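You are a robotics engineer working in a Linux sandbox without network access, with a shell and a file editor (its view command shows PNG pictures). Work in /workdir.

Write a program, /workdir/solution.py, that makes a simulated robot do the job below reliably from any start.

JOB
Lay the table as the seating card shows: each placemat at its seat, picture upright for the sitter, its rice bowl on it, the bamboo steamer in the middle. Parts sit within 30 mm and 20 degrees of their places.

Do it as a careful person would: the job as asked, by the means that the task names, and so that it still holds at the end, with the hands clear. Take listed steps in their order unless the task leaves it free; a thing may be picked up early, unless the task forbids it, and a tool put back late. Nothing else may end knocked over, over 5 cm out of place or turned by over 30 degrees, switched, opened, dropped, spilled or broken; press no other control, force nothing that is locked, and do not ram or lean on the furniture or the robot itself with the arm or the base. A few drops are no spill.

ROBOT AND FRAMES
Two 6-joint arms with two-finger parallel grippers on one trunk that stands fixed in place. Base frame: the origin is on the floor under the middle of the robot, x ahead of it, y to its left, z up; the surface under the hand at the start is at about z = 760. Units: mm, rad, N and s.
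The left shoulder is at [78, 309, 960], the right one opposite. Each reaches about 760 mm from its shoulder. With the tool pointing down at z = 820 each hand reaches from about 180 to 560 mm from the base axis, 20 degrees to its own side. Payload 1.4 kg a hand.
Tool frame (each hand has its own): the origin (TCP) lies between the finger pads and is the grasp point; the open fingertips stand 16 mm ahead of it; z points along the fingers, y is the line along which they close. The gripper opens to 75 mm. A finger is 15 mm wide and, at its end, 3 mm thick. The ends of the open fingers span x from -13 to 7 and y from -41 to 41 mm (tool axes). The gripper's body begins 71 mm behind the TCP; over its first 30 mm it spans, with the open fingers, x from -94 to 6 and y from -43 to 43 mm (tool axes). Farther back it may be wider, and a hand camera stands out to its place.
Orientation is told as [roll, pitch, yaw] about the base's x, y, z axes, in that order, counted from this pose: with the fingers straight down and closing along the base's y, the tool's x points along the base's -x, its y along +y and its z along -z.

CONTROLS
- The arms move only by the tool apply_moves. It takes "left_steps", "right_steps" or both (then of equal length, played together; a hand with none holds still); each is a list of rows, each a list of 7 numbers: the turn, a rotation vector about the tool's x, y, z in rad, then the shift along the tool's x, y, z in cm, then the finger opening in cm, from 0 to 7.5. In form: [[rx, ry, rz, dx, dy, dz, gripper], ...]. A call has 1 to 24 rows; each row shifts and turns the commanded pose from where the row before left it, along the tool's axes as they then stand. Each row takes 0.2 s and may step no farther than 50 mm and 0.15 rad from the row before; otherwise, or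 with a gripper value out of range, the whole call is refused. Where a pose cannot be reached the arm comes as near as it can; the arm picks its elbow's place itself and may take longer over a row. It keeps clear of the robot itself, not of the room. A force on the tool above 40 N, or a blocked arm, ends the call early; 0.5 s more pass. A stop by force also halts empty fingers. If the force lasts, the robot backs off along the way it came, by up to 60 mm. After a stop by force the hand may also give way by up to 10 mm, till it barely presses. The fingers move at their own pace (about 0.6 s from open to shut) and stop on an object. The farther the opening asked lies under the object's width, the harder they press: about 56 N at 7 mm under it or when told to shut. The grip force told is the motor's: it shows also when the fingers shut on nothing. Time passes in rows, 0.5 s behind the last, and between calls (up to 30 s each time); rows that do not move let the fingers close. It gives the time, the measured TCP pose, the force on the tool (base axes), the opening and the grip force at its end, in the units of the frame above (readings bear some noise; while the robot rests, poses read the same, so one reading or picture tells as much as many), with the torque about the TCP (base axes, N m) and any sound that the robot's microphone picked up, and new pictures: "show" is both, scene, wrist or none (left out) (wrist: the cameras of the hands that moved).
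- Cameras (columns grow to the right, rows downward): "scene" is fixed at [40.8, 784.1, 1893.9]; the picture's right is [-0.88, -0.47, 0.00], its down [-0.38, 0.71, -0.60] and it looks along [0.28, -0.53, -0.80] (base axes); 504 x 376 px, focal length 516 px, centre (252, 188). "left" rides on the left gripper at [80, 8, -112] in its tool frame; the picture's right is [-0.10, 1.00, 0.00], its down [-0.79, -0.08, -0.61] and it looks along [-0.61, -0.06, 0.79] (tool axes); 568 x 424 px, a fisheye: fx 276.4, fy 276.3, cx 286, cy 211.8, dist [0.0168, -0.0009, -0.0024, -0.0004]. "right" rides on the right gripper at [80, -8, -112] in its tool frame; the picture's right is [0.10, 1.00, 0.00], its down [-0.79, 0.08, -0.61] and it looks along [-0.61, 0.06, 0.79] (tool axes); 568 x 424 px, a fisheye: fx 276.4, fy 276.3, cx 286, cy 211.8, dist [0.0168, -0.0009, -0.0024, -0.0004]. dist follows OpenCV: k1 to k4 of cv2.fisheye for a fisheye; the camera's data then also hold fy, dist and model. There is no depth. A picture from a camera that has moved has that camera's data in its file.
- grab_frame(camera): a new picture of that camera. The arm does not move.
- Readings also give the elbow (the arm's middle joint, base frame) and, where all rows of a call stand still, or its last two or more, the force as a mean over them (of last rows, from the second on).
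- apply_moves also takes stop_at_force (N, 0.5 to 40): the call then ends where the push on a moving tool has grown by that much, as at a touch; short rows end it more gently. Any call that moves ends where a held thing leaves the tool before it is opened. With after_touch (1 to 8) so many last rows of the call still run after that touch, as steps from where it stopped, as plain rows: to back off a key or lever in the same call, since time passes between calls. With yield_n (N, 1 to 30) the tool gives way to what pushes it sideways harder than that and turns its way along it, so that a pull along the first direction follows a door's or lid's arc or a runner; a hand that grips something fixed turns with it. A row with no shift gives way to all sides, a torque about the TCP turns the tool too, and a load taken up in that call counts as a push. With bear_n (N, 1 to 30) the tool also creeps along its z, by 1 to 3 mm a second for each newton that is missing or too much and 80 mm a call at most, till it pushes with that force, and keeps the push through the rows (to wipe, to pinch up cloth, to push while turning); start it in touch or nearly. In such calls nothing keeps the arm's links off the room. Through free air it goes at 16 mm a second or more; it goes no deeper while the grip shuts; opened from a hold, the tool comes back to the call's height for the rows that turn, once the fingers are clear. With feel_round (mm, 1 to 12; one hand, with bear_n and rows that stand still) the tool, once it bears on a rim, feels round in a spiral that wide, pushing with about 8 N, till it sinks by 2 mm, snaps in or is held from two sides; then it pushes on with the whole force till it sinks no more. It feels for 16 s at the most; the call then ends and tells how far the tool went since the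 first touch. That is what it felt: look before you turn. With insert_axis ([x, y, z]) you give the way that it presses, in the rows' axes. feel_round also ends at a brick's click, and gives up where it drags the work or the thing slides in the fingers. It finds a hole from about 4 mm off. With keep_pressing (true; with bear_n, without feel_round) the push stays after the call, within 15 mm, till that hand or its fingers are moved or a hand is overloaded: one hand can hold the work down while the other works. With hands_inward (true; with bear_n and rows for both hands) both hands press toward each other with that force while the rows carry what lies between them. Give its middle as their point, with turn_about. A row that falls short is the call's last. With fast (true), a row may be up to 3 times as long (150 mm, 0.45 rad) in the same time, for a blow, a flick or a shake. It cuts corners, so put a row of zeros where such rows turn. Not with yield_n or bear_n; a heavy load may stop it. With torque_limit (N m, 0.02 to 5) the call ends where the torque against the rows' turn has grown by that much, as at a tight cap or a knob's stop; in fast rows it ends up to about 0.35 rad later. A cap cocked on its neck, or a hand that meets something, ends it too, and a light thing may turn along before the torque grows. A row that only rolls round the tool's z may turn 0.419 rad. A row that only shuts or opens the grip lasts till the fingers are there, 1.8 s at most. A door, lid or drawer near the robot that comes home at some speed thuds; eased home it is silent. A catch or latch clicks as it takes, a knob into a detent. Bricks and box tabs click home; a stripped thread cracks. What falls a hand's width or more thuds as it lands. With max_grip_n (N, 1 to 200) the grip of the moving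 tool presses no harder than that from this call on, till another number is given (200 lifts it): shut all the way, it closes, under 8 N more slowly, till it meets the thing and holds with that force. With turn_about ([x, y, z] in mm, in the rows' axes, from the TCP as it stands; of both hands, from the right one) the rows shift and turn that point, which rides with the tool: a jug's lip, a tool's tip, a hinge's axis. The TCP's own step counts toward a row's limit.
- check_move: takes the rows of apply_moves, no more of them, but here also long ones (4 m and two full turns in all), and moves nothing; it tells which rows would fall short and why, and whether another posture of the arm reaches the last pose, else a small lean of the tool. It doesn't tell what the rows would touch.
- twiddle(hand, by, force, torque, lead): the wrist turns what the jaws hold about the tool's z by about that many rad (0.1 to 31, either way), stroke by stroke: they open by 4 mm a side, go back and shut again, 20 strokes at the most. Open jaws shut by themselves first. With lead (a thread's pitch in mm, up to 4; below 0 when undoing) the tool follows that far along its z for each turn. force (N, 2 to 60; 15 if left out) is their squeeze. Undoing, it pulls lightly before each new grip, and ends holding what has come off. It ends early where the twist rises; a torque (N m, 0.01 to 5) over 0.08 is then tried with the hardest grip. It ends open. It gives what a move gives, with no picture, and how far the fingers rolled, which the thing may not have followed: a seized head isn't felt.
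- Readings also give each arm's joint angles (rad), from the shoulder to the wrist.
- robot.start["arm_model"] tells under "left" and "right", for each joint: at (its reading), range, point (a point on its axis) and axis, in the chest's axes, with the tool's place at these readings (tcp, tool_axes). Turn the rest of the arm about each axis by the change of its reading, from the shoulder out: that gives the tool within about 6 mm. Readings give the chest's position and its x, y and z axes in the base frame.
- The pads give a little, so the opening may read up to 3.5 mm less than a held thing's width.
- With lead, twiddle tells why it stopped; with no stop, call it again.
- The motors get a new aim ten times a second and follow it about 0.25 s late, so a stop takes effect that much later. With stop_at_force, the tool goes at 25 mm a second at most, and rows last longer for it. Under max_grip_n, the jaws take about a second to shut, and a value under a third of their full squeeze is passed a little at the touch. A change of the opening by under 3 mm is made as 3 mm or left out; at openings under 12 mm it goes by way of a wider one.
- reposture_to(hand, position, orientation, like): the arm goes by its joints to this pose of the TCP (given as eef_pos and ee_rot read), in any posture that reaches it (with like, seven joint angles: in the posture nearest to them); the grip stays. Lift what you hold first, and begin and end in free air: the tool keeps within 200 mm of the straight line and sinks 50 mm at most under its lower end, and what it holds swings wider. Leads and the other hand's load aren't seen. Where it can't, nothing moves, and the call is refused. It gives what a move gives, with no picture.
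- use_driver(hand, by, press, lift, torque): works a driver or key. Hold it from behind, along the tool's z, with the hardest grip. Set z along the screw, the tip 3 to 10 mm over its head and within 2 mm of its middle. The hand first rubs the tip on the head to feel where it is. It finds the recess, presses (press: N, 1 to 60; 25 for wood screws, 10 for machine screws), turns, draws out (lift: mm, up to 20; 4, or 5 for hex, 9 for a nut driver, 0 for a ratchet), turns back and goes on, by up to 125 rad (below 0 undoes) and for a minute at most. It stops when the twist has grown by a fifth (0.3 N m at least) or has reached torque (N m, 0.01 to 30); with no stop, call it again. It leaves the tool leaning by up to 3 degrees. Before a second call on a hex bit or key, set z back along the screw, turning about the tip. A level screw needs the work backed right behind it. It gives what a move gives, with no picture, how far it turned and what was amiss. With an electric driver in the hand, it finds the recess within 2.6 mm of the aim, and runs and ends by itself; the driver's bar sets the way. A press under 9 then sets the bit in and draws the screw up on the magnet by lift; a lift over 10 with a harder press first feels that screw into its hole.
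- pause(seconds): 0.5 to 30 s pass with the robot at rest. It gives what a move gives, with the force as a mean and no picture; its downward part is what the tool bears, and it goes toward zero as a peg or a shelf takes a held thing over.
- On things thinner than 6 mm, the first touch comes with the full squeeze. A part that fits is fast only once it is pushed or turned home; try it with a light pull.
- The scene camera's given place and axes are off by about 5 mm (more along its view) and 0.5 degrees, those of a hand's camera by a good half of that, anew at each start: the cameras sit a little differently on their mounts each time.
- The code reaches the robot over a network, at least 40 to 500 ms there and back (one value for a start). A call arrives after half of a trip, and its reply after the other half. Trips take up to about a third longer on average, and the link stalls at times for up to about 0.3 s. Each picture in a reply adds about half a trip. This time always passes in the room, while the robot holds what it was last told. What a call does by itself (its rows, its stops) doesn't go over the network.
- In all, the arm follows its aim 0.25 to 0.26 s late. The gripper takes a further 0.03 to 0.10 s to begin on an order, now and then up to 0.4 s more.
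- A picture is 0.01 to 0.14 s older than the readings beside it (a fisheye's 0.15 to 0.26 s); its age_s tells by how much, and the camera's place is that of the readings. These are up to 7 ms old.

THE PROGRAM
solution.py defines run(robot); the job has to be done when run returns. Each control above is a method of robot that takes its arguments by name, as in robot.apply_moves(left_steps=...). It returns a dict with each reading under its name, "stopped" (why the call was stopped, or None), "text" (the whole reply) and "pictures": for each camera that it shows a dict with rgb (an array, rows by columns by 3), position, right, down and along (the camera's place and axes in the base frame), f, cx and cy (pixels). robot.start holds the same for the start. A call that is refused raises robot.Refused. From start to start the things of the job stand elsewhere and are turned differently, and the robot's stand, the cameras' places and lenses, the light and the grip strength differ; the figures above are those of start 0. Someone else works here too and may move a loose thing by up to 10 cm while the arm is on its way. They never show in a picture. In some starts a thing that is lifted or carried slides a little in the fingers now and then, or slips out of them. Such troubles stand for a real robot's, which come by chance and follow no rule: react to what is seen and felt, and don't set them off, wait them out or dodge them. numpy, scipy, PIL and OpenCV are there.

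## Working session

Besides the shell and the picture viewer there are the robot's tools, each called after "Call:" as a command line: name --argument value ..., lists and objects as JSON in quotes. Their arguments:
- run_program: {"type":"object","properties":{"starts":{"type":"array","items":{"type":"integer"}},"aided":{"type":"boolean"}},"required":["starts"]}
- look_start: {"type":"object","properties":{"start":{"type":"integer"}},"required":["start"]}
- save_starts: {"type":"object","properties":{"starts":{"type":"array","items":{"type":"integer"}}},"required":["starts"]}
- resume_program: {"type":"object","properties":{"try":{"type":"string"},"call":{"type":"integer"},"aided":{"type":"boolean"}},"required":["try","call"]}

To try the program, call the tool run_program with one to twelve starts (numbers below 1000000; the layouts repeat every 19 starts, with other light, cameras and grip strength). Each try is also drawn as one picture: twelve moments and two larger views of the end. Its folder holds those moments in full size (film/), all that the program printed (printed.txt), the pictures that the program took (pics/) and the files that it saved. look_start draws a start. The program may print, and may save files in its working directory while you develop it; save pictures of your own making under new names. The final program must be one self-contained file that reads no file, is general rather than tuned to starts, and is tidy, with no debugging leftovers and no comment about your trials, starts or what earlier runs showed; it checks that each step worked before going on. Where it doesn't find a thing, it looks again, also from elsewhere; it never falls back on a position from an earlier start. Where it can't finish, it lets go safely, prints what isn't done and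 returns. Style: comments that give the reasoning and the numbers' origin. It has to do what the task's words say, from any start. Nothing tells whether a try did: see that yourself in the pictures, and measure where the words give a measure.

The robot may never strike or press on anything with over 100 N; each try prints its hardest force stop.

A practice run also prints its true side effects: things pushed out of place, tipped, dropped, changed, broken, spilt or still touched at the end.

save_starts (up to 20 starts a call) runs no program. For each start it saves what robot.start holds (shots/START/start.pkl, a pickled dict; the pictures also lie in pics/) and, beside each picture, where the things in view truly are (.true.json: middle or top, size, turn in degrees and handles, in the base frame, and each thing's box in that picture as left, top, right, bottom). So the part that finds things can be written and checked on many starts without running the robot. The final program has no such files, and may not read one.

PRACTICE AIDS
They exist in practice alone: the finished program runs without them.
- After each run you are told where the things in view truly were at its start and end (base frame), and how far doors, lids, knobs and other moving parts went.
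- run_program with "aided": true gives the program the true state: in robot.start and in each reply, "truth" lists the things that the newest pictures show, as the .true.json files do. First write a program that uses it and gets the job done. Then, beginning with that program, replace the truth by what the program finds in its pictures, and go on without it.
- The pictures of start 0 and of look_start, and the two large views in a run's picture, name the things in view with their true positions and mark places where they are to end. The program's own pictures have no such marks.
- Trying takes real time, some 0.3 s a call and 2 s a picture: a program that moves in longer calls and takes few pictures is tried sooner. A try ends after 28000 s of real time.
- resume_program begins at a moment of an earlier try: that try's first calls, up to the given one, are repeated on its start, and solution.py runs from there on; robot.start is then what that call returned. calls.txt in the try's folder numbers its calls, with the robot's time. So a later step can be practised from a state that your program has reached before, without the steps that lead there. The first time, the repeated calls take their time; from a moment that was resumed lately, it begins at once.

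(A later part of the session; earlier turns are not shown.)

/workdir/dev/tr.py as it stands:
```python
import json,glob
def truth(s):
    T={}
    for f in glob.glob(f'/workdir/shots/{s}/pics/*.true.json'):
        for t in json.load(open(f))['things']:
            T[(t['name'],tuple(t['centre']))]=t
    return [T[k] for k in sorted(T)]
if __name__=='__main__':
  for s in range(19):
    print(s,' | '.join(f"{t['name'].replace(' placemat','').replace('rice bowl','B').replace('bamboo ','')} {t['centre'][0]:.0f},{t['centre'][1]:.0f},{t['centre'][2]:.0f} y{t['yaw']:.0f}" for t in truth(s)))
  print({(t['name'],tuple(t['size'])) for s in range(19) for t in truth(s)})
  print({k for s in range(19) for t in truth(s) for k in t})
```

```bash
cd /workdir; cat dev/src/p8*
```

```text
# ---------------------------------------------------------------- choosing the next step

# The task allows 30 mm and 20 degrees. Aim well inside that, and don't redo what has once passed
# unless it is later seen to be near the limit.
NEAR, STILL_NEAR = 13.0, 21.0
STRAIGHT, STILL_STRAIGHT = np.radians(11), np.radians(15)


class Step:
    """One action: the hand goes above the thing, act(arm, offset) does the work, and the thing should be at end."""

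    def __init__(self, label, thing, hand, above, act, end):
        self.label, self.thing, self.hand, self.above, self.act, self.end = label, thing, hand, above, act, end
        self.turned = 0.0        # how far a mat should turn
        self.makes_way_for = None


class Planner:
    def __init__(self, scene):
        self.scene = scene
        self.card_pushes = 4     # that may still be made

    def laid(self, mat):
        if mat.askew is None or mat.below or self.scene.above(mat):
            return False
        near, straight = (STILL_NEAR, STILL_STRAIGHT) if mat.done else (NEAR, STRAIGHT)
        place = self.scene.place_of(mat.seat)
        passed = (norm(mat.xy - place) < near and abs(mat.askew) < straight
                  and norm(mat.xy - mat.seat.xy) < near + 0.6 * norm(place - mat.seat.xy))
        mat.done |= passed
        return passed

    def stands_at(self, thing, xy):
        passed = norm(thing.xy - xy) < (STILL_NEAR if thing.done else NEAR)
        thing.done |= passed and thing.doubt < GOOD
        return passed

    def open_seats(self):
        laid = [mat.seat for mat in self.scene.all("mat") if self.laid(mat)]
        return [seat for seat in self.scene.seats if seat not in laid]

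    def open_places(self):
        """The tall things that aren't in their places yet, and these places.

        A seat gets a bowl of its colour; among like bowls, the ways are kept short. Far places come first,
        so that nothing is carried past what already stands, and the steamer comes last.
        """
        scene = self.scene
        bowls, mats = scene.all("bowl"), [mat for mat in scene.all("mat") if mat.done]
        spots = [np.mean([seat.xy] + [mat.xy for mat in mats if mat.seat is seat], 0) for seat in scene.seats]
        cost = [[np.sqrt(norm(bowl.xy - xy)) + (1e4 * norm(np.median(bowl.tints, 0) - seat.tint) ** 2 if bowl.tints else 0)
                 for bowl in bowls] for seat, xy in zip(scene.seats, spots)]
        places = sorted(((bowls[j], spots[i]) for i, j in zip(*linear_sum_assignment(cost))), key=lambda p: -p[1][0])
        # The plan draws the steamer a little off the table's own middle: keep near to both.
        places += [(steamer, 0.7 * scene.middle + 0.3 * scene.table.middle) for steamer in scene.all("steamer")]
        return [(thing, xy) for thing, xy in places if not self.stands_at(thing, xy)]

    def not_done(self):
        scene = self.scene
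        left = [f"{scene.missing(kind)} {kind} not found" for kind in SIZES if scene.missing(kind)]
        left += [f"no mat lies rightly at the seat at {seat.xy.round()}" for seat in self.open_seats()]
        return left + [f"no {thing.kind} stands at {xy.round()}" for thing, xy in self.open_places()]

    def steps(self, mats_first=True):
        """Steps that would bring the job forward, the most urgent first; None where one can't be planned."""
        scene = self.scene
        if self.open_seats() and mats_first:
            yield from self.mat_steps()
            return
        places = self.open_places()
        for thing, xy in places:
            if scene.room(xy, thing.radius, scene.tall([thing])) > -8 and (thing.kind == "bowl" or len(places) == 1):
                yield self.bring(thing, xy)
        for thing, xy in places:
            for other in scene.tall([thing]):
                if scene.room(xy, thing.radius, [other]) < 25 and other in dict(places):
                    yield self.park(other)
        for thing, xy in places:
            if scene.room(xy, thing.radius, scene.tall([thing])) > -8:
                yield self.bring(thing, xy)

    def mat_steps(self):
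        scene = self.scene
        seats, mats = self.open_seats(), [mat for mat in scene.all("mat") if not self.laid(mat)]
        for thing in scene.tall():
            on_mat = any(norm(thing.xy - mat.xy) < MAT_R + thing.radius - 25 for mat in mats)
            if on_mat or not thing.done and scene.lane_gap(thing.xy, thing.radius, seats) < -5:
                yield self.park(thing)
        for seat in seats:
            if scene.card.gap(seat.xy) - MAT_R < -10 and self.card_pushes:
                yield self.ease_card(seat)
        tops = [mat for mat in mats if mat.seat and not scene.above(mat)]
        free = sorted((mat for mat in tops if not mat.below and mat.askew is not None), key=lambda mat: -mat.seat.xy[0])
        routes = [(mat, *scene.route(mat, scene.place_of(mat.seat))) for mat in free]
        # A mat that has made way for another stays put till that has passed, unless nothing else can be done.
        for waiting in (False, True):
            ready = [route for route in routes if (route[0].waits_for in mats) == waiting]
            for mat, path, blockers in ready:
                if not blockers:
                    yield self.deliver(mat, path)
            for mat in tops:
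                if mat.below and not waiting:
                    yield self.peel(mat)
            shoves = []
            for mat, path, blockers in ready:
                for other in blockers:
                    if other.kind == "mat":
                        shoves.append((*self.clear_spot(other, path), other, mat))
                    else:
                        yield self.park(other, path)
            for _, spot, other, mat in sorted(shoves, key=lambda shove: shove[0]):
                yield self.shove(other, spot, mat)
        # Nothing could be planned: make room beside the mats, or move a stack into the open.
        for mat in tops:
            for other in sorted(scene.tall(), key=lambda thing: norm(thing.xy - mat.xy))[:2]:
                if scene.room(mat.xy, MAT_R, [other]) < 90:
                    yield self.park(other, mat.xy[None], 100)
            if len(mat.below) == 1:
                others = np.array([other.xy for other in scene.in_the_way(mat)])
                yield self.shove(mat, self.clear_spot(mat, others, 60)[1], None)

    # ------------------------------------------------------------ steps with mats

    def slide_step(self, label, mat, fingers, hand, tilt, rolls, end):
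        level, depth = (1.5, 18) if mat.below else (1, 14)
        above = raised(hand, tip_pose(hand, fingers[0], TOP + MAT_H, tilt, rolls[0]), 85)
        step = Step(label, mat, hand, above, lambda arm, _: drag(arm, fingers, tilt, rolls, level, depth), end)
        step.info = f"press {fingers[0] - mat.xy} rho {norm(fingers[0] - mat.xy):.0f} move {fingers[-1] - fingers[0]} tilt {tilt:.2f} rolls {rolls[[0, -1]]}"
        return step

    def drag_step(self, label, mat, path, askew=0.0):
        how = plan_drag(self.scene, path, askew)
        if how is None:
            return None
        count, turned, *slide = how
        step = self.slide_step(label, mat, *slide, path[count - 1])
        step.turned = turned
        return step

    def deliver(self, mat, path):
        """Drag a free mat to its seat, turning it on the way; by a detour if the way is too short for that."""
        scene, cells, askew = self.scene, self.scene.cells, mat.askew
        step = self.drag_step("drag a mat to its seat", mat, path, askew)
        if step and abs(askew - step.turned) < 0.8 * STRAIGHT + norm(step.end - path[-1]) / 200:
            return step
        cost = (np.abs(norm(cells - mat.xy) - min(20 + 150 * abs(askew), 150))
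                + 0.3 * (scene.ways_from(mat)[0] + norm(cells - path[-1]))
                + 4 * np.maximum(25 - scene.room(cells, MAT_R, scene.in_the_way(mat)), 0)
                + 0.3 * np.maximum(shoulder_distances(cells).min(0) - 480, 0))
        for _ in range(4):
            way, blockers = scene.route(mat, cells[cost.argmin()])
            detour = None if blockers else self.drag_step("turn a mat", mat, way, askew)
            if detour and detour.turned * np.sign(askew) > min(0.45 * abs(askew), 0.35):
                return detour
            cost[norm(cells - way[-1]) < 45] = np.inf
        return step if len(path) > 3 else None

    def peel(self, mat):
        """Pull the top mat off the ones below. It may brush other mats on the way, but nothing else."""
        scene = self.scene
        options = []
        for overhang, fingers, path in peeling_strokes(mat):
            hard = scene.room(path, MAT_R, scene.tall())
            room = scene.room(path[1:], MAT_R, scene.in_the_way(mat)).min()
            short = max(2 * MAT_R + 18 - min(norm(path[-1] - lower.xy) for lower in mat.below), 0)
            if hard.min() > min(hard[0] - 2, 5) and room > -30:
                options.append((short + 3 * len(path) + 0.3 * norm(path[-1] - mat.seat.xy) - 4 * min(overhang, 40)
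                                - 2 * min(room, 25) - 4 * min(room, 0), fingers, path[-1]))
        for _, fingers, end in sorted(options, key=lambda option: option[0]):
            how = plan_slide(scene, fingers)
            if how:
                return self.slide_step("peel a mat off", mat, fingers, *how[1:], end)
        return None

    def clear_spot(self, mat, avoid, gap=15):
        """The cost of moving a mat clear of some points, and where to: not far, and not away from its own seat."""
        scene, cells = self.scene, self.scene.cells
        room = np.minimum(scene.room(cells, MAT_R, scene.in_the_way(mat)),
                          norm(cells[:, None] - avoid).min(1) - 2 * MAT_R - gap + 10)
        home = mat.seat.xy if mat.seat else scene.middle
        cost = (scene.ways_from(mat)[0] + 0.7 * (norm(cells - home) - norm(mat.xy - home)) + 100 * mat.done
                + 20 * np.maximum(15 - room, 0) + 3 * np.maximum(shoulder_distances(cells).min(0) - 520, 0))
        return cost.min(), cells[cost.argmin()]

    def shove(self, mat, spot, blocked):
        """Drag a mat aside, with what lies under it."""
        way, blockers = self.scene.route(mat, spot)
        if blockers or len(way) < 4 or self.scene.above(mat):
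            return None
        step = self.drag_step("drag a mat aside", mat, way, 0.0 if mat.below else mat.askew or 0.0)
        if step:
            step.makes_way_for = blocked
        return step

    def ease_card(self, seat):
        how = plan_card_push(self.scene, seat)
        if how is None:
            return None
        path, hand, tilt = how
        poses = list(zip(*tip_pose(hand, path, TOP + 25, tilt, QUARTER)))
        return Step("ease the card off a seat", None, hand, raised(hand, poses[0], 70),
                    lambda arm, _: push_card(arm, *poses), pushed(self.scene.card, path[1], path[2] - path[1]))

    # ------------------------------------------------------------ steps with bowls and the steamer

    def carry_step(self, label, thing, goal):
        """Carry low round the other things if there is a way, else over them."""
        scene = self.scene
        path, blockers = scene.route(thing, goal)
        floors = [MAT_H * (scene.room(xy, 25, scene.all("mat")) < 0) for xy in (thing.xy, goal)]
        low = [] if blockers else [(resample(path, 25), 22)]
        for way, rise in low + [(resample(np.array([thing.xy, goal]), 25), 90)]:
            how = plan_carry(scene, thing, way, rise)
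            if how:
                hand, side, swings, leans = how
                above = clear_of_rim(hand, rim_pose(hand, thing.kind, way[0], floors[0], side, swings[0], leans[0]))
                fading = np.linspace(1, 0, len(way))[:, None]
                return Step(label, thing, hand, above, lambda arm, offset: carry(
                    arm, thing, way + fading * offset, rise, floors, side, swings, leans), goal)
        return None

    def bring(self, thing, goal):
        scene, cells = self.scene, self.scene.cells
        step = self.carry_step(f"set a {thing.kind} in its place", thing, goal - thing.miss * (norm(goal - thing.xy) < 45))
        if step:
            return step
        # Out of one arm's reach: hand it over by way of a spot that both arms reach.
        room = scene.room(cells, thing.radius, scene.tall([thing]))
        spot = cells[(shoulder_distances(cells).max(0) + 20 * np.maximum(35 - room, 0)).argmin()]
        return self.carry_step(f"hand a {thing.kind} over", thing, spot) if norm(spot - thing.xy) > 60 else None

    def park(self, thing, avoid=None, gap=15):
        """Set a tall thing down off the lanes of the mats; shift its new neighbours first if need be."""
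        scene, cells = self.scene, self.scene.cells
        room = np.minimum(scene.room(cells, 0, scene.all("mat")), scene.lane_gap(cells, 0))
        if avoid is not None:
            room = np.minimum(room, norm(cells[:, None] - avoid).min(1) - MAT_R - gap + 10)
        far = shoulder_distances(cells).min(0)
        good = (room > BOWL_R + 8) & (far > 200) & (far < 560)
        layouts = parking_layouts(thing, cells[good], room[good], np.maximum(far[good] - 430, 0), [], scene.tall([thing]), 2)
        for _, moves in layouts[:4]:
            for other, spot in moves:
                if scene.room(spot, other.radius, scene.tall([other])) > 6:
                    step = self.carry_step(f"park a {other.kind}", other, spot)
                    if step:
                        return step
        return None


# ---------------------------------------------------------------- the job

MOST_STEPS = 80                  # a table takes about 35


class Job:
    """Look, take the most urgent step, look at what it did, and so on till a look at everything finds nothing amiss."""

    def __init__(self, robot):
        self.eyes = Observer(robot)
        self.scene = self.planner = None
        self.searches = 6            # that may still be made in vain
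        self.wary = True             # after a step was called off, the next goes by the fresh look

    def unsure(self):
        """Whether a tall thing is unaccounted for, or a bowl's colour once that matters."""
        untinted = any(not bowl.tints for bowl in self.scene.all("bowl")) and not self.planner.open_seats()
        return self.scene.missing("bowl") or self.scene.missing("steamer") or untinted

    def search(self, enough):
        if self.searches and not enough():
            DBG("SEARCH", self.planner.not_done())
            self.eyes.search(enough)
            self.searches -= not enough()

    def planned(self, mats_first=True):
        """The most urgent step, planned on a fresh sight of its thing; None only after a fresh sight of all."""
        for _ in range(30):
            self.search(lambda: not self.unsure())
            step = next(filter(None, self.planner.steps(mats_first)), None)
            stale = [thing for thing in ([step.thing] if step else self.scene.things) if thing and not thing.fresh]
            if not stale:
                break
            hand = min(self.eyes.busy, default="left")
            self.eyes.inspect(min(stale, key=lambda t: norm(t.xy - self.eyes.arms[hand].pos[:2])), step and step.hand)
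        return step

    def next_step(self):
        step = self.planned()
        if step is None and self.planner.not_done():
            self.search(lambda: not self.planner.not_done() or any(self.planner.steps()))
            step = self.planned() or self.planned(mats_first=False)
        return step

    def recover(self, arm):
        """After a move that was cut short: set down what is held, and rise."""
        for _ in range(3):
            try:
                if arm.holding and arm.width > 1.2:
                    arm.shift(min(TOP + 46 - arm.pos[2], 0) * UP, 3)
                if arm.holding:
                    let_go(arm, 48)
                arm.move(raised(arm.hand, arm.aim, max(TOP + 110 - arm.pos[2], 10)), 15)
                return
            except Hindered:
                arm.width = 0

    def perform(self, step):
        thing, arm = step.thing, self.eyes.arms[step.hand]
        offset = self.eyes.last_look(step.hand, step.above, thing)
        if offset is None and self.wary:
            print(f"Did not {step.label}: something is not where it was seen")
            self.wary = False
            self.eyes.look(thing.xy if thing else step.above[0][:2], step.hand)
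            if thing:
                thing.fresh = False
            return
        self.wary = True
        end = step.end
        try:
            step.act(arm, np.zeros(2) if offset is None else offset)
        except Hindered as reason:
            print(f"Could not {step.label}: {reason}")
            if thing:
                end = thing.xy if norm(arm.pos[:2] - thing.xy) < 100 else arm.pos[:2]
            self.recover(arm)
        for other in self.scene.things:
            other.fresh, other.doubt = False, other.doubt + 2
        if thing:
            self.check(step, end)
        else:
            found = self.eyes.follow_card(step.end)
            self.planner.card_pushes = (self.planner.card_pushes - 1) * found

    def check(self, step, end):
        """See where a step has left its thing, and learn from that for the next try."""
        thing = step.thing
        start, below = thing.xy, [(lower, lower.xy) for lower in thing.below]
        thing.xy, thing.doubt, thing.askew, thing.done, thing.waits_for = end, 30.0, None, False, step.makes_way_for
        self.eyes.look(0.8 * end + 0.2 * start if norm(end - start) < 250 else end, step.hand)
        if step.label.startswith("set"):
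            thing.miss = (thing.xy - step.end) * (norm(thing.xy - step.end) < 28)
        if step.label.startswith("peel") and thing.below:
            self.eyes.inspect(thing, step.hand)
            # If the lower mat came along, the press lay too far in; if nothing moved, it missed the rim.
            if any(norm(lower.xy - xy) > 8 + 0.4 * norm(thing.xy - start) for lower, xy in below):
                thing.bite = min(thing.bite + 3.5, 10)
            else:
                thing.bite = max(thing.bite - 3, -12) if norm(thing.xy - start) < 8 else 0.0

    def work(self):
        self.eyes.survey()
        self.scene = self.eyes.scene
        self.planner = Planner(self.scene)
        for _ in range(MOST_STEPS):
            try:
                step = self.next_step()
                if step is None:
                    return
                self.perform(step)
            except Hindered as reason:
                print(f"A move through the air was cut short: {reason}")
                for hand in self.eyes.busy:
                    self.recover(self.eyes.arms[hand])


def run(robot):
    job = Job(robot)
    try:
        job.work()
        job.eyes.rest(job.eyes.busy)
    except (Hindered, robot.Refused) as reason:
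        print(f"Stopped early: {reason}")
        for arm in job.eyes.arms.values():
            job.recover(arm)
    left = job.planner.not_done() if job.planner else ["nothing has been laid"]
    print("Not done: " + "; ".join(left) if left else "The table is laid.")
```

```bash
cd /workdir; ls runs | tail -8; python3 dev/brief.py runs/028_start4 | cut -c1-260 | head -150
```

```text
025_start16
025_start4
025_start7
025_start8
026_start0
027_start0
028_start0
028_start4
table [566 -15] 2.52 [701 1243] [[1, 2, 3], [0, 1, 2, 3], [1], [0, 3], [0, 1], [0, 1], [0, 3]]
card view left 400 [0] None False
card view right 400 [0] (([749, 91]), -0.01) False
card view left 330 [0] None False
card view right 330 [0] (([748, 92]), 0.00) False
card [-11 500 -243 -0 -10 -500 145 279 145 -280] [-26 -0] [5 7 10 9 10]
card view left 470 [0, 1] (([751, 87]), -0.43) True
MAP bowl[321 402] bowl[295 175] brown[493 -26]a-105/4 rabbit[554 73]a-18/1 mat[524 -109]/1 mat[505 -120] mat[483 -20] bowl[339 -480] bowl[314 -252] bowl[506 269] steamer[572 -349] bias [-1 1 -1 -0 -2 0] [-0 2 2 -0 2 1]

0 c25 t49 park l bowl[506 269] to [383 276]  => h [6 9] #10 l brown[489 -33]a-102/4d[-4 -7] dog[518 -103]/1d[-7 6] bowl[382 284]d[-0 8] ERR pink b[563 70]z762t0 map mat[485 -25]/1 da0 #11 r ERR pink b[563 70]z762t0 map mat[485 -25]/1 da0
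1 c44 t88 park r bowl[341 -478] to [320 -568]  => h [2 -3] #13 r bowl[324 -556]d[4 12] ERR pink b[563 70]z762t0 map mat[485 -25]/1 da0
2 c60 t111 park r steamer[568 -346] to [382 -395]  => h [4 -1] #15 r bowl[316 -243]d[1 9] ERR pink b[563 70]z762t0 map mat[485 -25]/1 da0
3 c76 t137 card l card to (([778, 88]), -7.84)  => h None 
   card (([769, 87]), -6.03) expected [778 88] -7.84
4 c88 t160 card l card to (([784, 91]), -10.44)  => h None 
   card (([775, 86]), -7.87) expected [784 91] -10.44
5 c99 t179 card l card to (([791, 90]), -12.29)  => h None 
   card (([782, 86]), -9.72) expected [791 90] -12.29
6 c110 t197 card l card to (([791, 88]), -12.25)  => h None 
   card (([782, 86]), -9.77) expected [791 88] -12.25 #24 r -brown[491 -38]a-99/4 -bowl[324 -556] +bowl[320 -501] +mat[560 86]/1 rabbit[571 86]a-18d[17 14] dog[516 -87]/1d[-3 20] mat[494 -101]d[-5 19] bowl[310 -224]d[-5 19] steamer[387 -371]d[0 25] ERR rabbit[
7 c126 t223 peel r brown[490 -19]a-99/4 to [337 5] rho 60 tilt 0.25 => h None #27 r -rabbit[559 86]a-15/1 rabbit[555 68]a-18d[-14 -18] dog[518 -104]a-45/1d[2 -17] mat[497 -117]d[3 -17] brown[430 -27]a-108/3d[93 -32] ERR pink b[563 70]z762t0 map mat[497 -117] d
8 c144 t254 peel l brown[431 -12]a-108/3 to [359 32] rho 60 tilt 0.20 => h None #30 l rabbit[555 73]a-18/1d[-2 -8] dog[521 -99]a-45/1d[7 -10] mat[500 -113]d[7 -13] brown[368 38]d[9 7] mat[551 76]d[-18 -7] ERR rice b[336 -556]z789t0 map bowl[319 -491] da0 rice 
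9 c160 t283 peel l rabbit[557 73]a-18/1 to [513 105] rho 80 tilt 0.20 => h None #33 l rabbit[531 74]a3/1d[17 -32] brown[368 38]a-102d[0 0] bowl[317 -239]d[7 -16] steamer[389 -389]d[2 -18] ERR rice b[336 -556]z789t0 map bowl[319 -491] da0 #34 l ERR rice b[336 -
10 c176 t309 peel l rabbit[534 71]a3/1 to [510 164] rho 75 tilt 0.20 => h None #36 l rabbit[489 136]a57/2d[-21 -28] pink[561 73]a9d[-2 1] ERR rice b[336 -556]z789t0 map bowl[319 -491] da0 #37 l ERR rice b[336 -556]z789t0 map bowl[319 -491] da0
11 c192 t336 peel l rabbit[491 133]a57/2 to [567 264] rho 60 tilt 0.25 => h None #39 l rabbit[550 288]a84d[-17 24] ERR rice b[336 -556]z789t0 map bowl[319 -491] da0
12 c206 t357 drag l rabbit[550 288]a84 to [533 484] turn 76 rho 75 tilt 0.40 => h None #41 l rabbit[538 477]a9d[5 -8] ERR rice b[336 -556]z789t0 map bowl[319 -491] da0 #42 l steamer[386 -397]d[-3 -8] ERR rice b[336 -556]z789t0 map bowl[319 -491] da0
13 c223 t384 drag l pink[563 74]a9 to [678 272] turn 8 rho 35 tilt 0.35 => h None #44 l pink[660 225]a24d[-19 -47] ERR rice b[336 -556]z789t0 map bowl[319 -491] da0
14 c240 t409 drag l pink[660 225]a24 to [678 272] turn 19 rho 75 tilt 0.50 => h None #46 l pink[670 240]a21d[-8 -32] ERR rice b[336 -556]z789t0 map bowl[319 -491] da0
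15 c254 t431 drag l pink[670 240]a21 to [678 272] turn 15 rho 75 tilt 0.50 => h None #48 l mat[516 -94]d[16 18] pink[680 247]a18d[2 -25] ERR rice b[336 -556]z789t0 map bowl[319 -491] da0
16 c268 t452 TURN l pink[680 247]a18 to [623 276] turn 18 rho 75 tilt 0.55 => h None #50 l pink[628 279]a-6d[5 3] ERR rice b[336 -556]z789t0 map bowl[319 -491] da0
17 c280 t472 drag l pink[628 279]a-6 to [678 272] turn -6 rho 75 tilt 0.35 => h None #52 l pink[684 275]a-0d[6 3] ERR rice b[336 -556]z789t0 map bowl[319 -491] da0 #53 r dog[518 -91]a-45/1d[1 8] mat[496 -105]d[-20 -11] bowl[311 -231]d[-4 9] steamer[383 -378]d[
18 c297 t498 peel r dog[518 -91]a-45/1 to [600 -140] rho 76 tilt 0.55 => h None #55 r dog[579 -75]a12/1d[-22 65] cat[498 -115]d[2 -11] #56 r dog[581 -59]a15/1d[2 15] cat[498 -101]a-60d[1 14] steamer[398 -375]d[14 3] bowl[335 -507]d[13 24] ERR rice b[336 -556]z
19 c312 t525 peel r dog[581 -59]a15/1 to [629 -240] rho 60 tilt 0.45 => h None #58 r dog[649 -245]a45d[20 -5] cat[500 -116]a-57d[2 -14] ERR rice b[336 -556]z789t0 map bowl[335 -507] da0
20 c327 t550 drag r dog[649 -245]a45 to [578 -515] turn 44 rho 64 tilt 0.30 => h None #60 r dog[563 -502]d[-14 14] ERR rice b[336 -556]z789t0 map bowl[335 -507] da0 #61 l bowl[317 -245]d[6 -14] steamer[387 -397]d[-11 -22] ERR rice b[336 -556]z789t0 map bowl[33
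21 c346 t581 park l bowl[317 -245] to [382 526]  => h [5 11] #63 l bowl[317 400]d[-3 -8] bowl[388 533]d[7 7] ERR rice b[336 -556]z789t0 map bowl[335 -507] da0 #64 r -bowl[335 -507] +bowl[324 -556]
22 c366 t620 park r bowl[324 -556] to [400 -574]  => h [-0 -4] #66 r dog[560 -501]a-12d[-3 1]
23 c382 t645 drag r dog[560 -501]a-12 to [578 -515] turn -9 rho 75 tilt 0.30 => h None #68 r dog[592 -516]a-3d[14 -0]
24 c395 t663 drag r dog[592 -516]a-3 to [578 -515] turn 0 rho 52 tilt 0.25 => h None #70 r dog[582 -516]a-6d[4 -1] #71 r
25 c410 t684 park r steamer[386 -395] to [333 -407]  => h [-1 1] #73 r #74 l
26 c429 t712 aside r cat[502 -118]a-60 to [519 -99] turn -11 rho 75 tilt 0.20 => h None #76 r bowl[320 411]d[2 11] cat[522 -97]a-54d[3 2] bowl[381 288]d[-3 11]
27 c441 t732 drag r brown[366 34]a-102 to [497 -288] turn -62 rho 75 tilt 0.25 => h None #78 r #79 r
28 c447 t741 drag r brown[367 31]a-102 to [497 -289] turn -62 rho 75 tilt 0.25 => h None #81 r brown[494 -275]d[-3 13]
29 c467 t771 drag r cat[523 -96]a-51 to [324 -26] turn -51 rho 64 tilt 0.00 => h None #83 r cat[319 -16]a-12d[-4 9] brown[494 -277]a-27d[-0 -2]
30 c484 t797 drag r brown[494 -277]a-27 to [723 -289] turn -26 rho 64 tilt 0.50 => h None #85 r brown[726 -279]a-0d[3 10] #86 r
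31 c503 t826 TURN r cat[320 -16]a-12 to [328 -67] turn -12 rho 75 tilt 0.20 => h None #88 r cat[335 -73]a-3d[7 -6]
32 c517 t844 drag l cat[335 -73]a-3 to [324 -26] turn -3 rho 52 tilt 0.20 => h None #90 l pink[680 274]a-0d[-8 -2] #91 l cat[329 -25]a3d[0 0] pink[688 273]a-0d[8 -1] #92 r
33 c536 t875 set r bowl[399 -573] to [725 -284]  => h [4 -2] #94 r bowl[719 -303]d[-6 -20]
34 c553 t908 set r bowl[719 -303] to [731 -264]  => h [7 13] #96 r bowl[734 -281]d[3 -17] #97 l
35 c572 t941 set l bowl[383 280] to [692 270]  => h [-0 10] #99 l bowl[708 265]d[16 -5]
36 c589 t973 set l bowl[708 265] to [675 277]  => h [-9 -3] #101 l bowl[689 275]d[14 -2] #102 l
37 c607 t1005 hand a bowl over l bowl[388 533] to [315 2]  => h [0 4] #104 l
38 c625 t1040 set r bowl[318 -2] to [579 -515]  => h [-1 2] #106 r #107 l rabbit[547 476]a9d[8 1]
39 c647 t1082 set l bowl[323 402] to [540 480]  => h [-2 -1] #109 l bowl[548 485]d[7 5] rabbit[538 476]a9d[-10 1]
40 c663 t1109 set l bowl[548 485] to [528 476]  => h [1 -2] #111 l bowl[539 470]d[11 -5] #112 l bowl[297 179]d[-1 9] steamer[338 -417]d[5 -9]
41 c681 t1139 set l bowl[297 179] to [327 -28]  => h [8 3] #114 l #115 r steamer[333 -409]d[-5 9]
42 c700 t1169 set r steamer[333 -409] to [548 -16]  => h [4 2] #117 r steamer[552 -30]d[4 -14]
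43 c717 t1201 set l steamer[552 -30] to [543 -2]  => h [0 7] 
   HINDERED ['time: 1226.8', "left hand out of reach, approached as far as the arm can: row 1 (row 1: the arm can't take that pose from this posture; short by 0.0 mm and 0.07 rad)", "left joints allow a turn about the tool's z of: [0.17, -1.22]"] [488 64 806] 
44 c733 t1232 set r steamer[533 -10] to [548 -16]  => h [3 15] #121 r steamer[552 -29]d[4 -13]
45 c750 t1262 set l steamer[552 -29] to [544 -3]  => h [2 6] 
   HINDERED ['time: 1287.1', "left hand out of reach, approached as far as the arm can: row 1 (row 1: the arm can't take that pose from this posture; short by 0.0 mm and 0.07 rad)", "left joints allow a turn about the tool's z of: [0.17, -1.22]"] [489 63 811] 
46 c766 t1292 set r steamer[535 -10] to [548 -16]  => h [-1 13] #125 r steamer[554 -28]d[7 -12]
47 c783 t1321 set r steamer[554 -28] to [541 -4]  => h [6 17] #127 r bowl[535 491]d[-4 20] steamer[544 -16]d[3 -13] #128 r #129 r #130 r #131 l bowl[538 475]d[4 -15] bowl[689 274]d[-3 -10] #132 l 
   END bowl[538 471] bowl[325 -28] rabbit[538 476]a9 dog[582 -516]a-3 cat[328 -29]a3 brown[726 -280]a-0 bowl[581 -513] bowl[690 268] pink[684 270]a-0 bowl[733 -282] steamer[544 -16] 
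   GOALS {'rabbit': [533.0, 484.0], 'cat': [324.0, -26.0], 'dog': [578.0, -515.0], 'pink': [698.0, 270.0], 'brown': [723.0, -289.0]} middle [540 -17] table [566 -15] 2.52 card [751 87] [782 86]
```

```bash
cd /workdir; cat dev/t38.py; cat dev/ds.py; cat dev/mock.py; cat dev/mockall.sh; cat dev/brief.py
```

```text
exec(open('ds.py').read())
import sys
run=sys.argv[1]; L=log_of(run); print(sum(os.path.exists(f"/workdir/runs/{run}/pics/{e['call']:03d}_{e['hand']}.png") for e in L),len(L))
R=[]
for n,e in enumerate(L):
    if e['table'] is None: continue
    roll=posture_of(e['hand'],e['pos'],e['rot'])[5]
    if abs(roll)<0.5: continue
    t=Table(e['table']); row=[]
    for mode in (0,1,2):
        b=e['bias'].copy()
        if mode>=1: b[3:]=b[3:]@about(2,roll)
        if mode==2: b[:3]=b[:3]@about(2,roll)
        v=view_in(e,b); F=find_tall(v,t,e['card']); F+=[m for m in find_mats(v,t,e['card'],F,e['S']) if m.seat]
        err=[min((f.xy-np.array(x['centre'][:2]) for x in e['truth'] if f.kind in x['name']),key=norm,default=np.full(2,np.nan)) for f in F if f.doubt<9]
        row.append(np.mean(err,0) if err else np.full(2,np.nan))
    print(n,e['tag'][:9],e['hand'][0],'roll %.1f'%roll,e['pos'][:2],np.degrees(e['bias'][3:]),*row); R.append(norm(np.array(row)))
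print(np.nanmean(R,0),np.nanmedian(R,0))
import pickle,glob,os
exec(''.join(open(f'/workdir/dev/src/{f}').read() for f in sorted(os.listdir('/workdir/dev/src')) if f.endswith('.py')))
def DBG(*a): pass
np.set_printoptions(precision=1,suppress=True,linewidth=200)
from types import SimpleNamespace as NS
def mk(p,hand,pos,bias=None,rot=None): return View(p,NS(hand=hand,rot=np.array([p['right'],p['down'],p['along']],float).T if rot is None else rot,pos=np.array(pos,float),bias=np.zeros(6) if bias is None else bias))
def views_of(path):
    out=[]
    for e in pickle.load(open(path,'rb')):
        p=dict(e['pic']); p['rgb']=cv2.imdecode(p['rgb'],1)
        v=mk(p,e['hand'],e['pos'],e.get('bias'),e.get('rot')); v.tag=e['tag']; v.truth=e.get('truth'); v.entry=e; out.append(v)
    return out
SURV={int(f.split('start')[1].split('/')[0]):f for f in glob.glob('/workdir/runs/020_start*/survey.pkl')}
SURV=dict(sorted(SURV.items()))
def fit_table(vs): return fit_views([v for v in vs if v.tag!='card'],Table([545,0,0.0,*TABLE_SIZE]),np.array([100,100,.2,15,15]))
def dataset(): return pickle.load(open('/workdir/dev/D.pkl','rb'))
def view_of(e,fit=True):
    p=dict(e['pic']); p['rgb']=cv2.imdecode(p['rgb'],1)
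    v=mk(p,e['hand'],e['pos'],e.get('bias'),e.get('rot')); t=Table(e['table'])
    if fit: fit_views([v],t)
    return v,t
def sheet(ims,cols,name='a.png',f=1):
    ims=[cv2.resize(np.ascontiguousarray(i).astype(np.uint8),None,fx=f,fy=f,interpolation=cv2.INTER_AREA if f<1 else cv2.INTER_CUBIC) for i in ims]
    while len(ims)%cols: ims.append(ims[0]*0)
    cv2.imwrite('/workdir/dev/'+name,np.vstack([np.hstack(ims[i:i+cols]) for i in range(0,len(ims),cols)])[...,::-1])
def cards_of(D):
    cur={}
    for e in D:
        for t in e['truth'] or []:
            if 'card' in t['name']: cur.setdefault(e['run'],Card(t['centre'][:2],np.radians(t['yaw']+90)))
    st={}
    for e in D:
        for t in e['truth'] or []:
            if 'card' in t['name']: cur[e['run']]=Card(t['centre'][:2],np.radians(t['yaw']+90))
            if t['name'][-3:]=='mat' or 'steamer' in t['name']: st.setdefault(e['run'],{})[t['name']]=t
        e['card']=cur[e['run']]; e['state']=dict(st.get(e['run'],{}))
NAMES={(0,245):('cat',-87),(-497,11):('rabbit',-177),(497,11):('dog',3),(-277,-142):('pink',93),(277,-142):('brown',93)}
def seats_of(D):
    # one reading per run (nearest usable card view), hidden parts tolerated
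    import json
    im=cv2.imread('/workdir/runs/003_start0/pics/004_right.png')[...,::-1]; p=json.load(open('/workdir/runs/003_start0/pics/004_right.json')); p['rgb']=im
    R=np.array([p['right'],p['down'],p['along']]); 
    v=mk(p,'right',[540,-40,940.]); v.doubt[3:]=.05; t=Table(D[0]['table']); c=find_card(v,t); out={}
    for run in {e['run'] for e in D}:
        t=Table([e for e in D if e['run']==run][0]['table']); seats,mid=read_card(v,c,t)
        for s in seats:
            l=spin(s.xy-t.middle,-t.yaw); s.name,s.yaw=NAMES[min(NAMES,key=lambda k:norm(np.array([-k[1],-k[0]])-l))]
        out[run]=seats
    return out
import json
def log_of(run):
    L=pickle.load(open(f'/workdir/runs/{run}/log.pkl','rb'))
    seats=next((e['seats'] for e in L if e['seats']),None); S=[]
    for xy,p,t in seats or []:
        S.append(Seat(xy,p)); S[-1].tint=t
    for e in L: e['run']=run; e['S']=S; e['card']=e['card'] and Card(*e['card'])
    return L
def view_in(e,bias=None):
    p=dict(e['pic']); f=f"/workdir/runs/{e['run']}/pics/{e['call']:03d}_{e['hand']}.png"
    p['rgb']=cv2.imread(f)[...,::-1] if os.path.exists(f) else cv2.imdecode(p['rgb'],1)
    return View(p,NS(hand=e['hand'],rot=e['rot'],pos=e['pos'],bias=e['bias'] if bias is None else bias))
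import sys
exec(open('/workdir/dev/ds.py').read())
from mont import load
from tr import truth
import time
TABLES=pickle.load(open('tables.pkl','rb'))
PLAN = {"cat": (0, 245, -87, "white"), "rabbit": (-497, 11, -177, "green"), "dog": (497, 11, 3, "blue"), "pink": (-277, -142, 93, "white"), "brown": (277, -142, 93, "white")}
TINT=dict(white=np.array([.34,.33,.33]),green=np.array([.26,.45,.28]),blue=np.array([.2,.3,.5]))
CARDS={0:dict(centre=[824,-24],yaw=-85),3:dict(centre=[769,-125],yaw=-89)}
if os.path.exists('cards.pkl'): CARDS=pickle.load(open('cards.pkl','rb'))
else:
  for s_,f in SURV.items():
    for e in pickle.load(open(f,'rb')):
        for t in e['truth'] or []:
            if 'card' in t['name']: CARDS[s_]=t
  pickle.dump(CARDS,open('cards.pkl','wb'))
def make(s):
    table=Table(TABLES[s]); seats=[]
    for n,(u,v,y,c) in PLAN.items():
        x=Seat(table.to_base(np.array([-v,-u],float)),n); x.heading=np.radians(y+87)+table.yaw; x.tint=TINT[c]; seats.append(x)
    T=truth(s); c=next((t for t in T if 'card' in t['name']),CARDS.get(s,dict(centre=list(table.to_base(np.array([240.,0]))),yaw=-87)))
    sc=Scene(table,Card(c['centre'][:2],np.radians(c['yaw']+90)),seats,table.to_base(np.array([-27.,0])))
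    for t in T:
        xy=np.array(t['centre'][:2],float); kind=t['name'].split()[-1].replace('placemat','mat')
        if kind not in SIZES: continue
        th=Thing(kind,xy,NS(eye=at_height(xy,1000.)),1); sc.things.append(th); th.z=t['centre'][2]
        if kind=='mat': th.seat=next(x for x in seats if x.picture==t['name'].split()[0]); th.askew=wrap(th.seat.heading-np.radians(t['yaw']+90))
    bowls=sorted(sc.all('bowl'),key=lambda b:-b.xy[1])
    for b in bowls: b.tints=[TINT['white']]
    max(bowls[:3],key=lambda b:b.xy[1]-b.xy[0]).tints=[TINT['green']]; bowls[3].tints=[TINT['blue']]
    return Planner(sc)
def relate(sc):
    for m in sc.all('mat'): m.below=[o for o in sc.all('mat') if o.z<m.z and norm(o.xy-m.xy)<166]
    for m in sc.all('mat'):
        if not m.below: m.z=762
def draw(sc,label):
    im=np.full((200,330,3),230,np.uint8); P=lambda xy:(int(165-xy[1]/4),int(240-xy[0]/4))
    cv2.polylines(im,[np.array([P(sc.table.to_base(np.array(c)*sc.table.size/2)) for c in ((1,1),(1,-1),(-1,-1),(-1,1))])],True,(0,0,200))
    cv2.line(im,P(sc.card.foot+170*sc.card.left),P(sc.card.foot-170*sc.card.left),(0,0,0),2)
    for s in sc.seats: cv2.circle(im,P(s.xy),21,(170,170,170))
    for t in sorted(sc.things,key=lambda t:t.z):
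        cv2.circle(im,P(t.xy),int(t.radius/4),dict(mat=(200,200,120),bowl=(255,255,255),steamer=(80,160,200))[t.kind],-1); cv2.circle(im,P(t.xy),int(t.radius/4),(0,0,0))
        if t.kind=='mat': cv2.putText(im,t.seat.picture[:2],P(t.xy),0,.4,(0,0,0))
    cv2.putText(im,label,(2,12),0,.38,(0,0,0)); return im
def sim(s,verbose=False,seed=0):
    rng=np.random.default_rng(seed); pl=make(s); sc=pl.scene; log=[]; ims=[]; t0=time.time()
    cap={}; G=globals()
    G['drag']=lambda arm,path,tilt,roll,level,depth: cap.update(k='drag')
    G['carry']=lambda *a: cap.update(k='carry',rise=a[3])
    G['push_card']=lambda *a: cap.update(k='card')
    for n in range(80):
        relate(sc); step=next(filter(None,pl.steps()),None)
        if not step: break
        ims.append(draw(sc,f"{n} {step.label[:30]} {step.hand[0]}"))
        step.act(None,np.zeros(2)); t=step.thing
        log.append({'drag':'d','carry':'C' if cap.get('rise',0)>50 else 'c','card':'K'}[cap['k']] if 'peel' not in step.label else 'p')
        if 'aside' in step.label: log[-1]='S'
        if 'turn a' in step.label: log[-1]='T'
        if 'park' in step.label: log[-1]={'c':'k','C':'H'}[log[-1]]
        if verbose: print(n,step.label,step.hand,t and (t.seat.picture if t.seat else t.kind),t and t.xy,t and step.end,t and t.seat and round(np.degrees(t.askew)),getattr(step,'info',''))
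        if cap['k']=='drag':
            tu=step.turned; d=(step.end-t.xy)*(1+.04*rng.normal())+rng.normal(0,3+12*abs(tu),2)
            if 'peel' in step.label: d*=rng.uniform(.5,1.05); tu=rng.normal(0,.3)
            elif t.below:
                for o in t.below: o.xy=o.xy+d
            t.xy=t.xy+d; t.askew=wrap(t.askew-rng.normal(0,.0003*norm(d))-tu*(1+.2*rng.normal()))
        elif cap['k']=='carry': t.xy=step.end+rng.normal(0,4,2)
        else: sc.card=step.end; pl.card_pushes-=1
        if t: t.done=False; t.waits_for=step.makes_way_for
    ims.append(draw(sc,'end'))
    print(s,len(log),''.join(log),pl.not_done() or 'ok','cardgap',[round(float(sc.card.gap(x.xy)-85)) for x in sc.seats[3:]],'%.0fs'%(time.time()-t0),flush=True)
    if verbose:
        ims=ims[:30]
        while len(ims)%5: ims.append(ims[0]*0)
        cv2.imwrite('a.png',np.vstack([np.hstack(ims[i:i+5]) for i in range(0,len(ims),5)]))
if __name__=='__main__':
    if sys.argv[1]=='v': sim(int(sys.argv[2]),True,int(sys.argv[3]) if len(sys.argv)>3 else 0)
    else:
        for s in sys.argv[1:]: sim(int(s))
cd /workdir/dev; (OMP_NUM_THREADS=1 timeout 550 python3 mock.py 0 1 2 3 4 5 6 7 8 9 > /tmp/m1.txt 2>&1 & OMP_NUM_THREADS=1 timeout 550 python3 mock.py 10 11 12 13 14 15 16 17 18 > /tmp/m2.txt 2>&1; wait); cat /tmp/m1.txt /tmp/m2.txt
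import sys,re
f=sys.argv[1]; a=int(sys.argv[2]) if len(sys.argv)>2 else 0; b=int(sys.argv[3]) if len(sys.argv)>3 else 999
t=open(f+'/dbg.txt').read()
t=re.sub(r'np\.float\d+\(([^)]*)\)',r'\1',t); t=t.replace('array','')
t=re.sub(r'(\d)\.(?=[ \],])',r'\1',t); t=re.sub(r'(\d+\.\d\d)\d+',r'\1',t); t=re.sub(r'\[ +','[',t); t=re.sub(r' +',' ',t); t=t.replace(' ]',']')
B=t.split('STEP ')
if a==0: print(B[0])
for i,blk in enumerate(B[1:]):
    if not a<=i<b: continue
    L=blk.split('\n'); h=L[0]
    for x,y in (('drag a mat to its seat','drag'),('peel a mat off','peel'),('set a bowl in its place','set'),('set a steamer in its place','set'),('drag a mat aside','aside'),('ease the card off a seat','card'),('turn a mat','TURN'),('park a bowl','park'),('park a steamer','park')): h=h.replace(x,y)
    h=re.sub(r' rolls.*','',h); h=re.sub(r'press \[.*?\] ','',h); h=re.sub(r' move \[.*?\]','',h)
    out=[]
    for l in L[1:]:
        l=l.strip()
        if l.startswith('look'): out.append(l[4:])
        elif l.startswith('hover'): out.append('h'+l[l.rfind('] ')+1:])
        elif l.startswith(('HIND','SEARCH','END','GOALS','card (','card None','Trace','File')) or 'Error' in l: out.append('\n   '+l[:600])
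    print(h,'=>',' '.join(out))
```

```bash
cd /workdir; python3 dev/brief.py runs/028_start0 | cut -c1-200 | sed 's/ERR.*//' | head -70; grep -n -A14 "STEP 13 " runs/028_start4/dbg.txt | cut -c1-200
```

```text
table [564 -8] 3.16 [702 1240] [[0, 1, 2], [0, 2, 3], [0, 1, 2, 3], [0, 3], [0, 1], [0, 1], [0, 3]]
card view right 400 [0] (([823, -30]), 5.57) False
card [-12 499 -244 -1 -12 -501 145 277 144 -281] [-28 -2] [6 7 12 11 11]
card view left 400 [0, 1] (([822, -20]), 4.59) False
card view right 330 [0] (([823, -28]), 5.52) False
card [-12 499 -11 -502 -243 -2 145 277 145 -282] [-28 -2] [6 13 8 12 12]
card view left 330 [0, 1] (([823, -21]), 4.48) False
card [-12 -499 -12 502 -244 2 145 281 144 -278] [-28 2] [12 6 9 11 10]
card view right 470 [0] (([823, -28]), 5.61) True
MAP bowl[336 221] bowl[317 386] brown[491 -36]a-105/4 dog[524 -100]/1 rabbit[545 69]a-21/1 mat[505 -115] bowl[321 -239] bowl[352 -526] bowl[559 309] mat[554 72] steamer[588 -384] bias [4 1 -0 -1 1 2] 

0 c24 t52 park l bowl[559 309] to [363 522]  => h None #10 l -bowl[559 309] +bowl[559 377] mat[543 78]d[-10 6]
1 c29 t71 park r bowl[321 -239] to [302 -183]  => h [2 3] #12 r bowl[294 -169]d[-8 14] #13 r dog[521 -102]/1d[-8 -6]
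2 c48 t105 park r steamer[586 -385] to [362 -350]  => h [-1 -3] #15 r steamer[356 -333]d[-6 17] #16 l
3 c67 t144 park l bowl[558 377] to [363 522]  => h [-0 1] #18 l #19 l brown[489 -45]a-102/4d[2 -9] dog[526 -113]/1d[5 -10] rabbit[542 62]a-21/1d[-2 -11] mat[504 -130]d[3 -13]
4 c85 t183 peel r brown[489 -45]a-102/4 to [361 3] rho 60 tilt 0.20 => h None #21 r dog[520 -110]a-48/1d[-6 3] #22 r dog[522 -102]a-48/1d[2 8] mat[552 71]d[9 -8] steamer[353 -342]d[-3 -9]
5 c104 t221 peel r dog[522 -102]a-48/1 to [605 -151] rho 76 tilt 0.55 => h None #24 r brown[365 7]a-87d[0 0] dog[592 -94]a9/1d[-13 57] cat[501 -117]a-63d[-1 0] mat[537 65]d[-15 -6] #25 r bowl[350 -532
6 c119 t251 peel r dog[594 -93]a9/1 to [594 -288] rho 60 tilt 0.35 => h None #27 r dog[620 -297]a42d[26 -8]
7 c135 t281 drag r dog[620 -297]a42 to [580 -507] turn 43 rho 75 tilt 0.20 => h None #29 r dog[573 -495]a-12d[-7 12]
8 c152 t308 TURN r dog[573 -495]a-12 to [529 -471] turn -10 rho 75 tilt 0.20 => h None #31 r dog[527 -473]a-0d[-1 -2]
9 c165 t328 drag r dog[527 -473]a-0 to [580 -507] turn 0 rho 52 tilt 0.25 => h None #33 r dog[596 -511]a-0d[16 -4]
10 c179 t351 drag r dog[596 -511]a-0 to [580 -507] turn 0 rho 52 tilt 0.25 => h None #35 r dog[583 -506]a-0d[3 1] #36 l mat[549 67]d[9 2]
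11 c194 t378 peel l rabbit[540 65]a-21/1 to [507 108] rho 81 tilt 0.20 => h None #38 l rabbit[502 72]a18/2d[-5 -36] steamer[361 -334]d[6 9] #39 l
12 c210 t408 peel l rabbit[500 68]a18/2 to [517 206] rho 70 tilt 0.20 => h None #41 l rabbit[486 194]a81/1d[-31 -12] pink[554 72]a3d[5 5] #42 l
13 c228 t442 peel l rabbit[484 190]a84/1 to [521 256] rho 60 tilt 0.20 => h None #44 l rabbit[511 271]a81d[-10 15]
14 c242 t465 drag l pink[553 72]a3 to [693 280] turn 3 rho 35 tilt 0.45 => h None #46 l pink[686 247]a12d[-7 -34] #47 l bowl[295 -184]d[-5 -11]
15 c262 t502 drag l brown[369 9]a-87 to [607 37] turn -24 rho 64 tilt 0.20 => h None #49 l brown[610 51]a-57d[3 14] cat[503 -118]a-63d[-1 9] bowl[297 -171]d[2 13]
16 c280 t533 drag r brown[610 51]a-57 to [673 -90] turn -16 rho 64 tilt 0.65 => h None #51 r brown[620 24]a-63d[-52 114]
17 c295 t564 drag r brown[620 24]a-63 to [679 -113] turn -19 rho 64 tilt 0.65 => h None #53 r brown[641 0]a-66d[-38 113]
18 c309 t590 drag r brown[641 0]a-66 to [680 -149] turn -22 rho 64 tilt 0.60 => h None #55 r brown[654 -38]a-69d[-26 112]
19 c324 t617 TURN r brown[654 -38]a-69 to [549 71] turn -63 rho 75 tilt 0.55 => h None #57 r brown[528 74]a6d[-20 3] pink[681 236]a9d[-4 -8]
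20 c340 t645 drag r brown[528 74]a6 to [723 -277] turn 6 rho 35 tilt 0.55 => h None #59 r brown[723 -285]a-30d[-0 -7] pink[687 245]a12d[6 9]
21 c362 t685 TURN r brown[723 -285]a-30 to [628 -285] turn -31 rho 75 tilt 0.45 => h None #61 r brown[652 -281]a6d[23 4]
22 c375 t709 drag r brown[652 -281]a6 to [723 -277] turn 6 rho 75 tilt 0.50 => h None #63 r brown[723 -268]a-6d[-0 9] #64 l
23 c392 t739 drag l pink[686 246]a12 to [693 280] turn 9 rho 75 tilt 0.55 => h None #66 l pink[701 264]a6d[8 -16]
24 c405 t762 drag l pink[701 264]a6 to [693 280] turn -0 rho 15 tilt 0.60 => h None #68 l pink[700 280]a6d[7 -0] #69 l
25 c420 t788 drag l rabbit[510 271]a81 to [524 493] turn 77 rho 75 tilt 0.25 => h None #71 l rabbit[521 490]a15d[-4 -2]
26 c435 t815 TURN l rabbit[521 490]a15 to [519 430] turn 15 rho 64 tilt 0.20 => h None #73 l rabbit[525 429]a3d[6 -1]
27 c449 t837 drag l rabbit[525 429]a3 to [524 493] turn 2 rho 52 tilt 0.25 => h None #75 l rabbit[530 491]a-0d[6 -2] #76 r
28 c466 t865 drag r cat[502 -119]a-63 to [320 -19] turn -64 rho 75 tilt 0.00 => h None #78 r cat[314 -17]a3d[-6 2] #79 r brown[724 -262]a-6d[1 16] bowl[353 -516]d[0 13]
29 c483 t898 set r bowl[353 -516] to [724 -270]  => h [9 -9] #81 r #82 l
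30 c503 t941 set l bowl[365 523] to [697 279]  => h [3 3] #84 l #85 r bowl[336 238]d[1 16] cat[315 -8]a3d[1 9]
31 c523 t983 set r bowl[295 -170] to [579 -507]  => h [0 -4] #87 r bowl[587 -514]d[8 -7] #88 l bowl[337 222]d[2 -16]
32 c543 t1024 set l bowl[318 386] to [526 491]  => h [3 1] #90 l #91 l
33 c561 t1060 set l bowl[335 222] to [316 -16]  => h [-5 -3] #93 l bowl[322 -9]d[5 6] #94 r
34 c580 t1096 set r steamer[354 -333] to [544 -7]  => h [3 -7] #96 r bowl[726 -279]d[-2 -10] #97 r #98 r #99 r #100 l #101 l 
   END bowl[319 -7] bowl[532 493] brown[722 -269]a-6 dog[582 -505]a-0 rabbit[530 490]a-0 cat[314 -18]a3 bowl[587 -514] bowl[725 -275] pink[700 279]a6 steamer[544 -15] bowl[699 284] 
   GOALS {'dog': [580.0, -507.0], 'rabbit': [524.0, 493.0], 'cat': [320.0, -19.0], 'pink': [693.0, 280.0], 'brown': [723.0, -277.0]} middle [536 -7] table [564 -8] 3.16 card [823 -28] [823 -28]
98:STEP 13 c223 t384 drag a mat to its seat l pink[563  74]a9 to [678. 272.] turn 8 press [-34.  -9.] rho 35 move [124. 208.] tilt 0.35 rolls [-0. -2.]
99-  hover [] None
100-  bare 1556 77
101-  slide err [-9.  1.] lead [ 7. 15.] z 761
102-  slide err [-4. -4.] lead [ 0. 16.] z 760
103-  slide err [0. 0.] lead [-3. 13.] z 760
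104-  slide err [-3. -3.] lead [ 1. 13.] z 759
105-  slide err [-1. -5.] lead [ 3. 11.] z 759
106-  look#44 l pink[660 225]a24d[-19 -47] ERR rice b[ 336. -556.]z789t0 map bowl[ 319 -491] da0
107-STEP 14 c240 t409 drag a mat to its seat l pink[660 225]a24 to [678. 272.] turn 19 press [-19. -72.] rho 75 move [46. 48.] tilt 0.50 rolls [-1. -2.]
108-  hover [] None
109-  bare 1198 103
110-  slide err [-21.   3.] lead [16.  4.] z 758
111-  slide err [-4.  3.] lead [-1.  7.] z 757
112-  look#46 l pink[670 240]a21d[ -8 -32] ERR rice b[ 336. -556.]z789t0 map bowl[ 319 -491] da0
```

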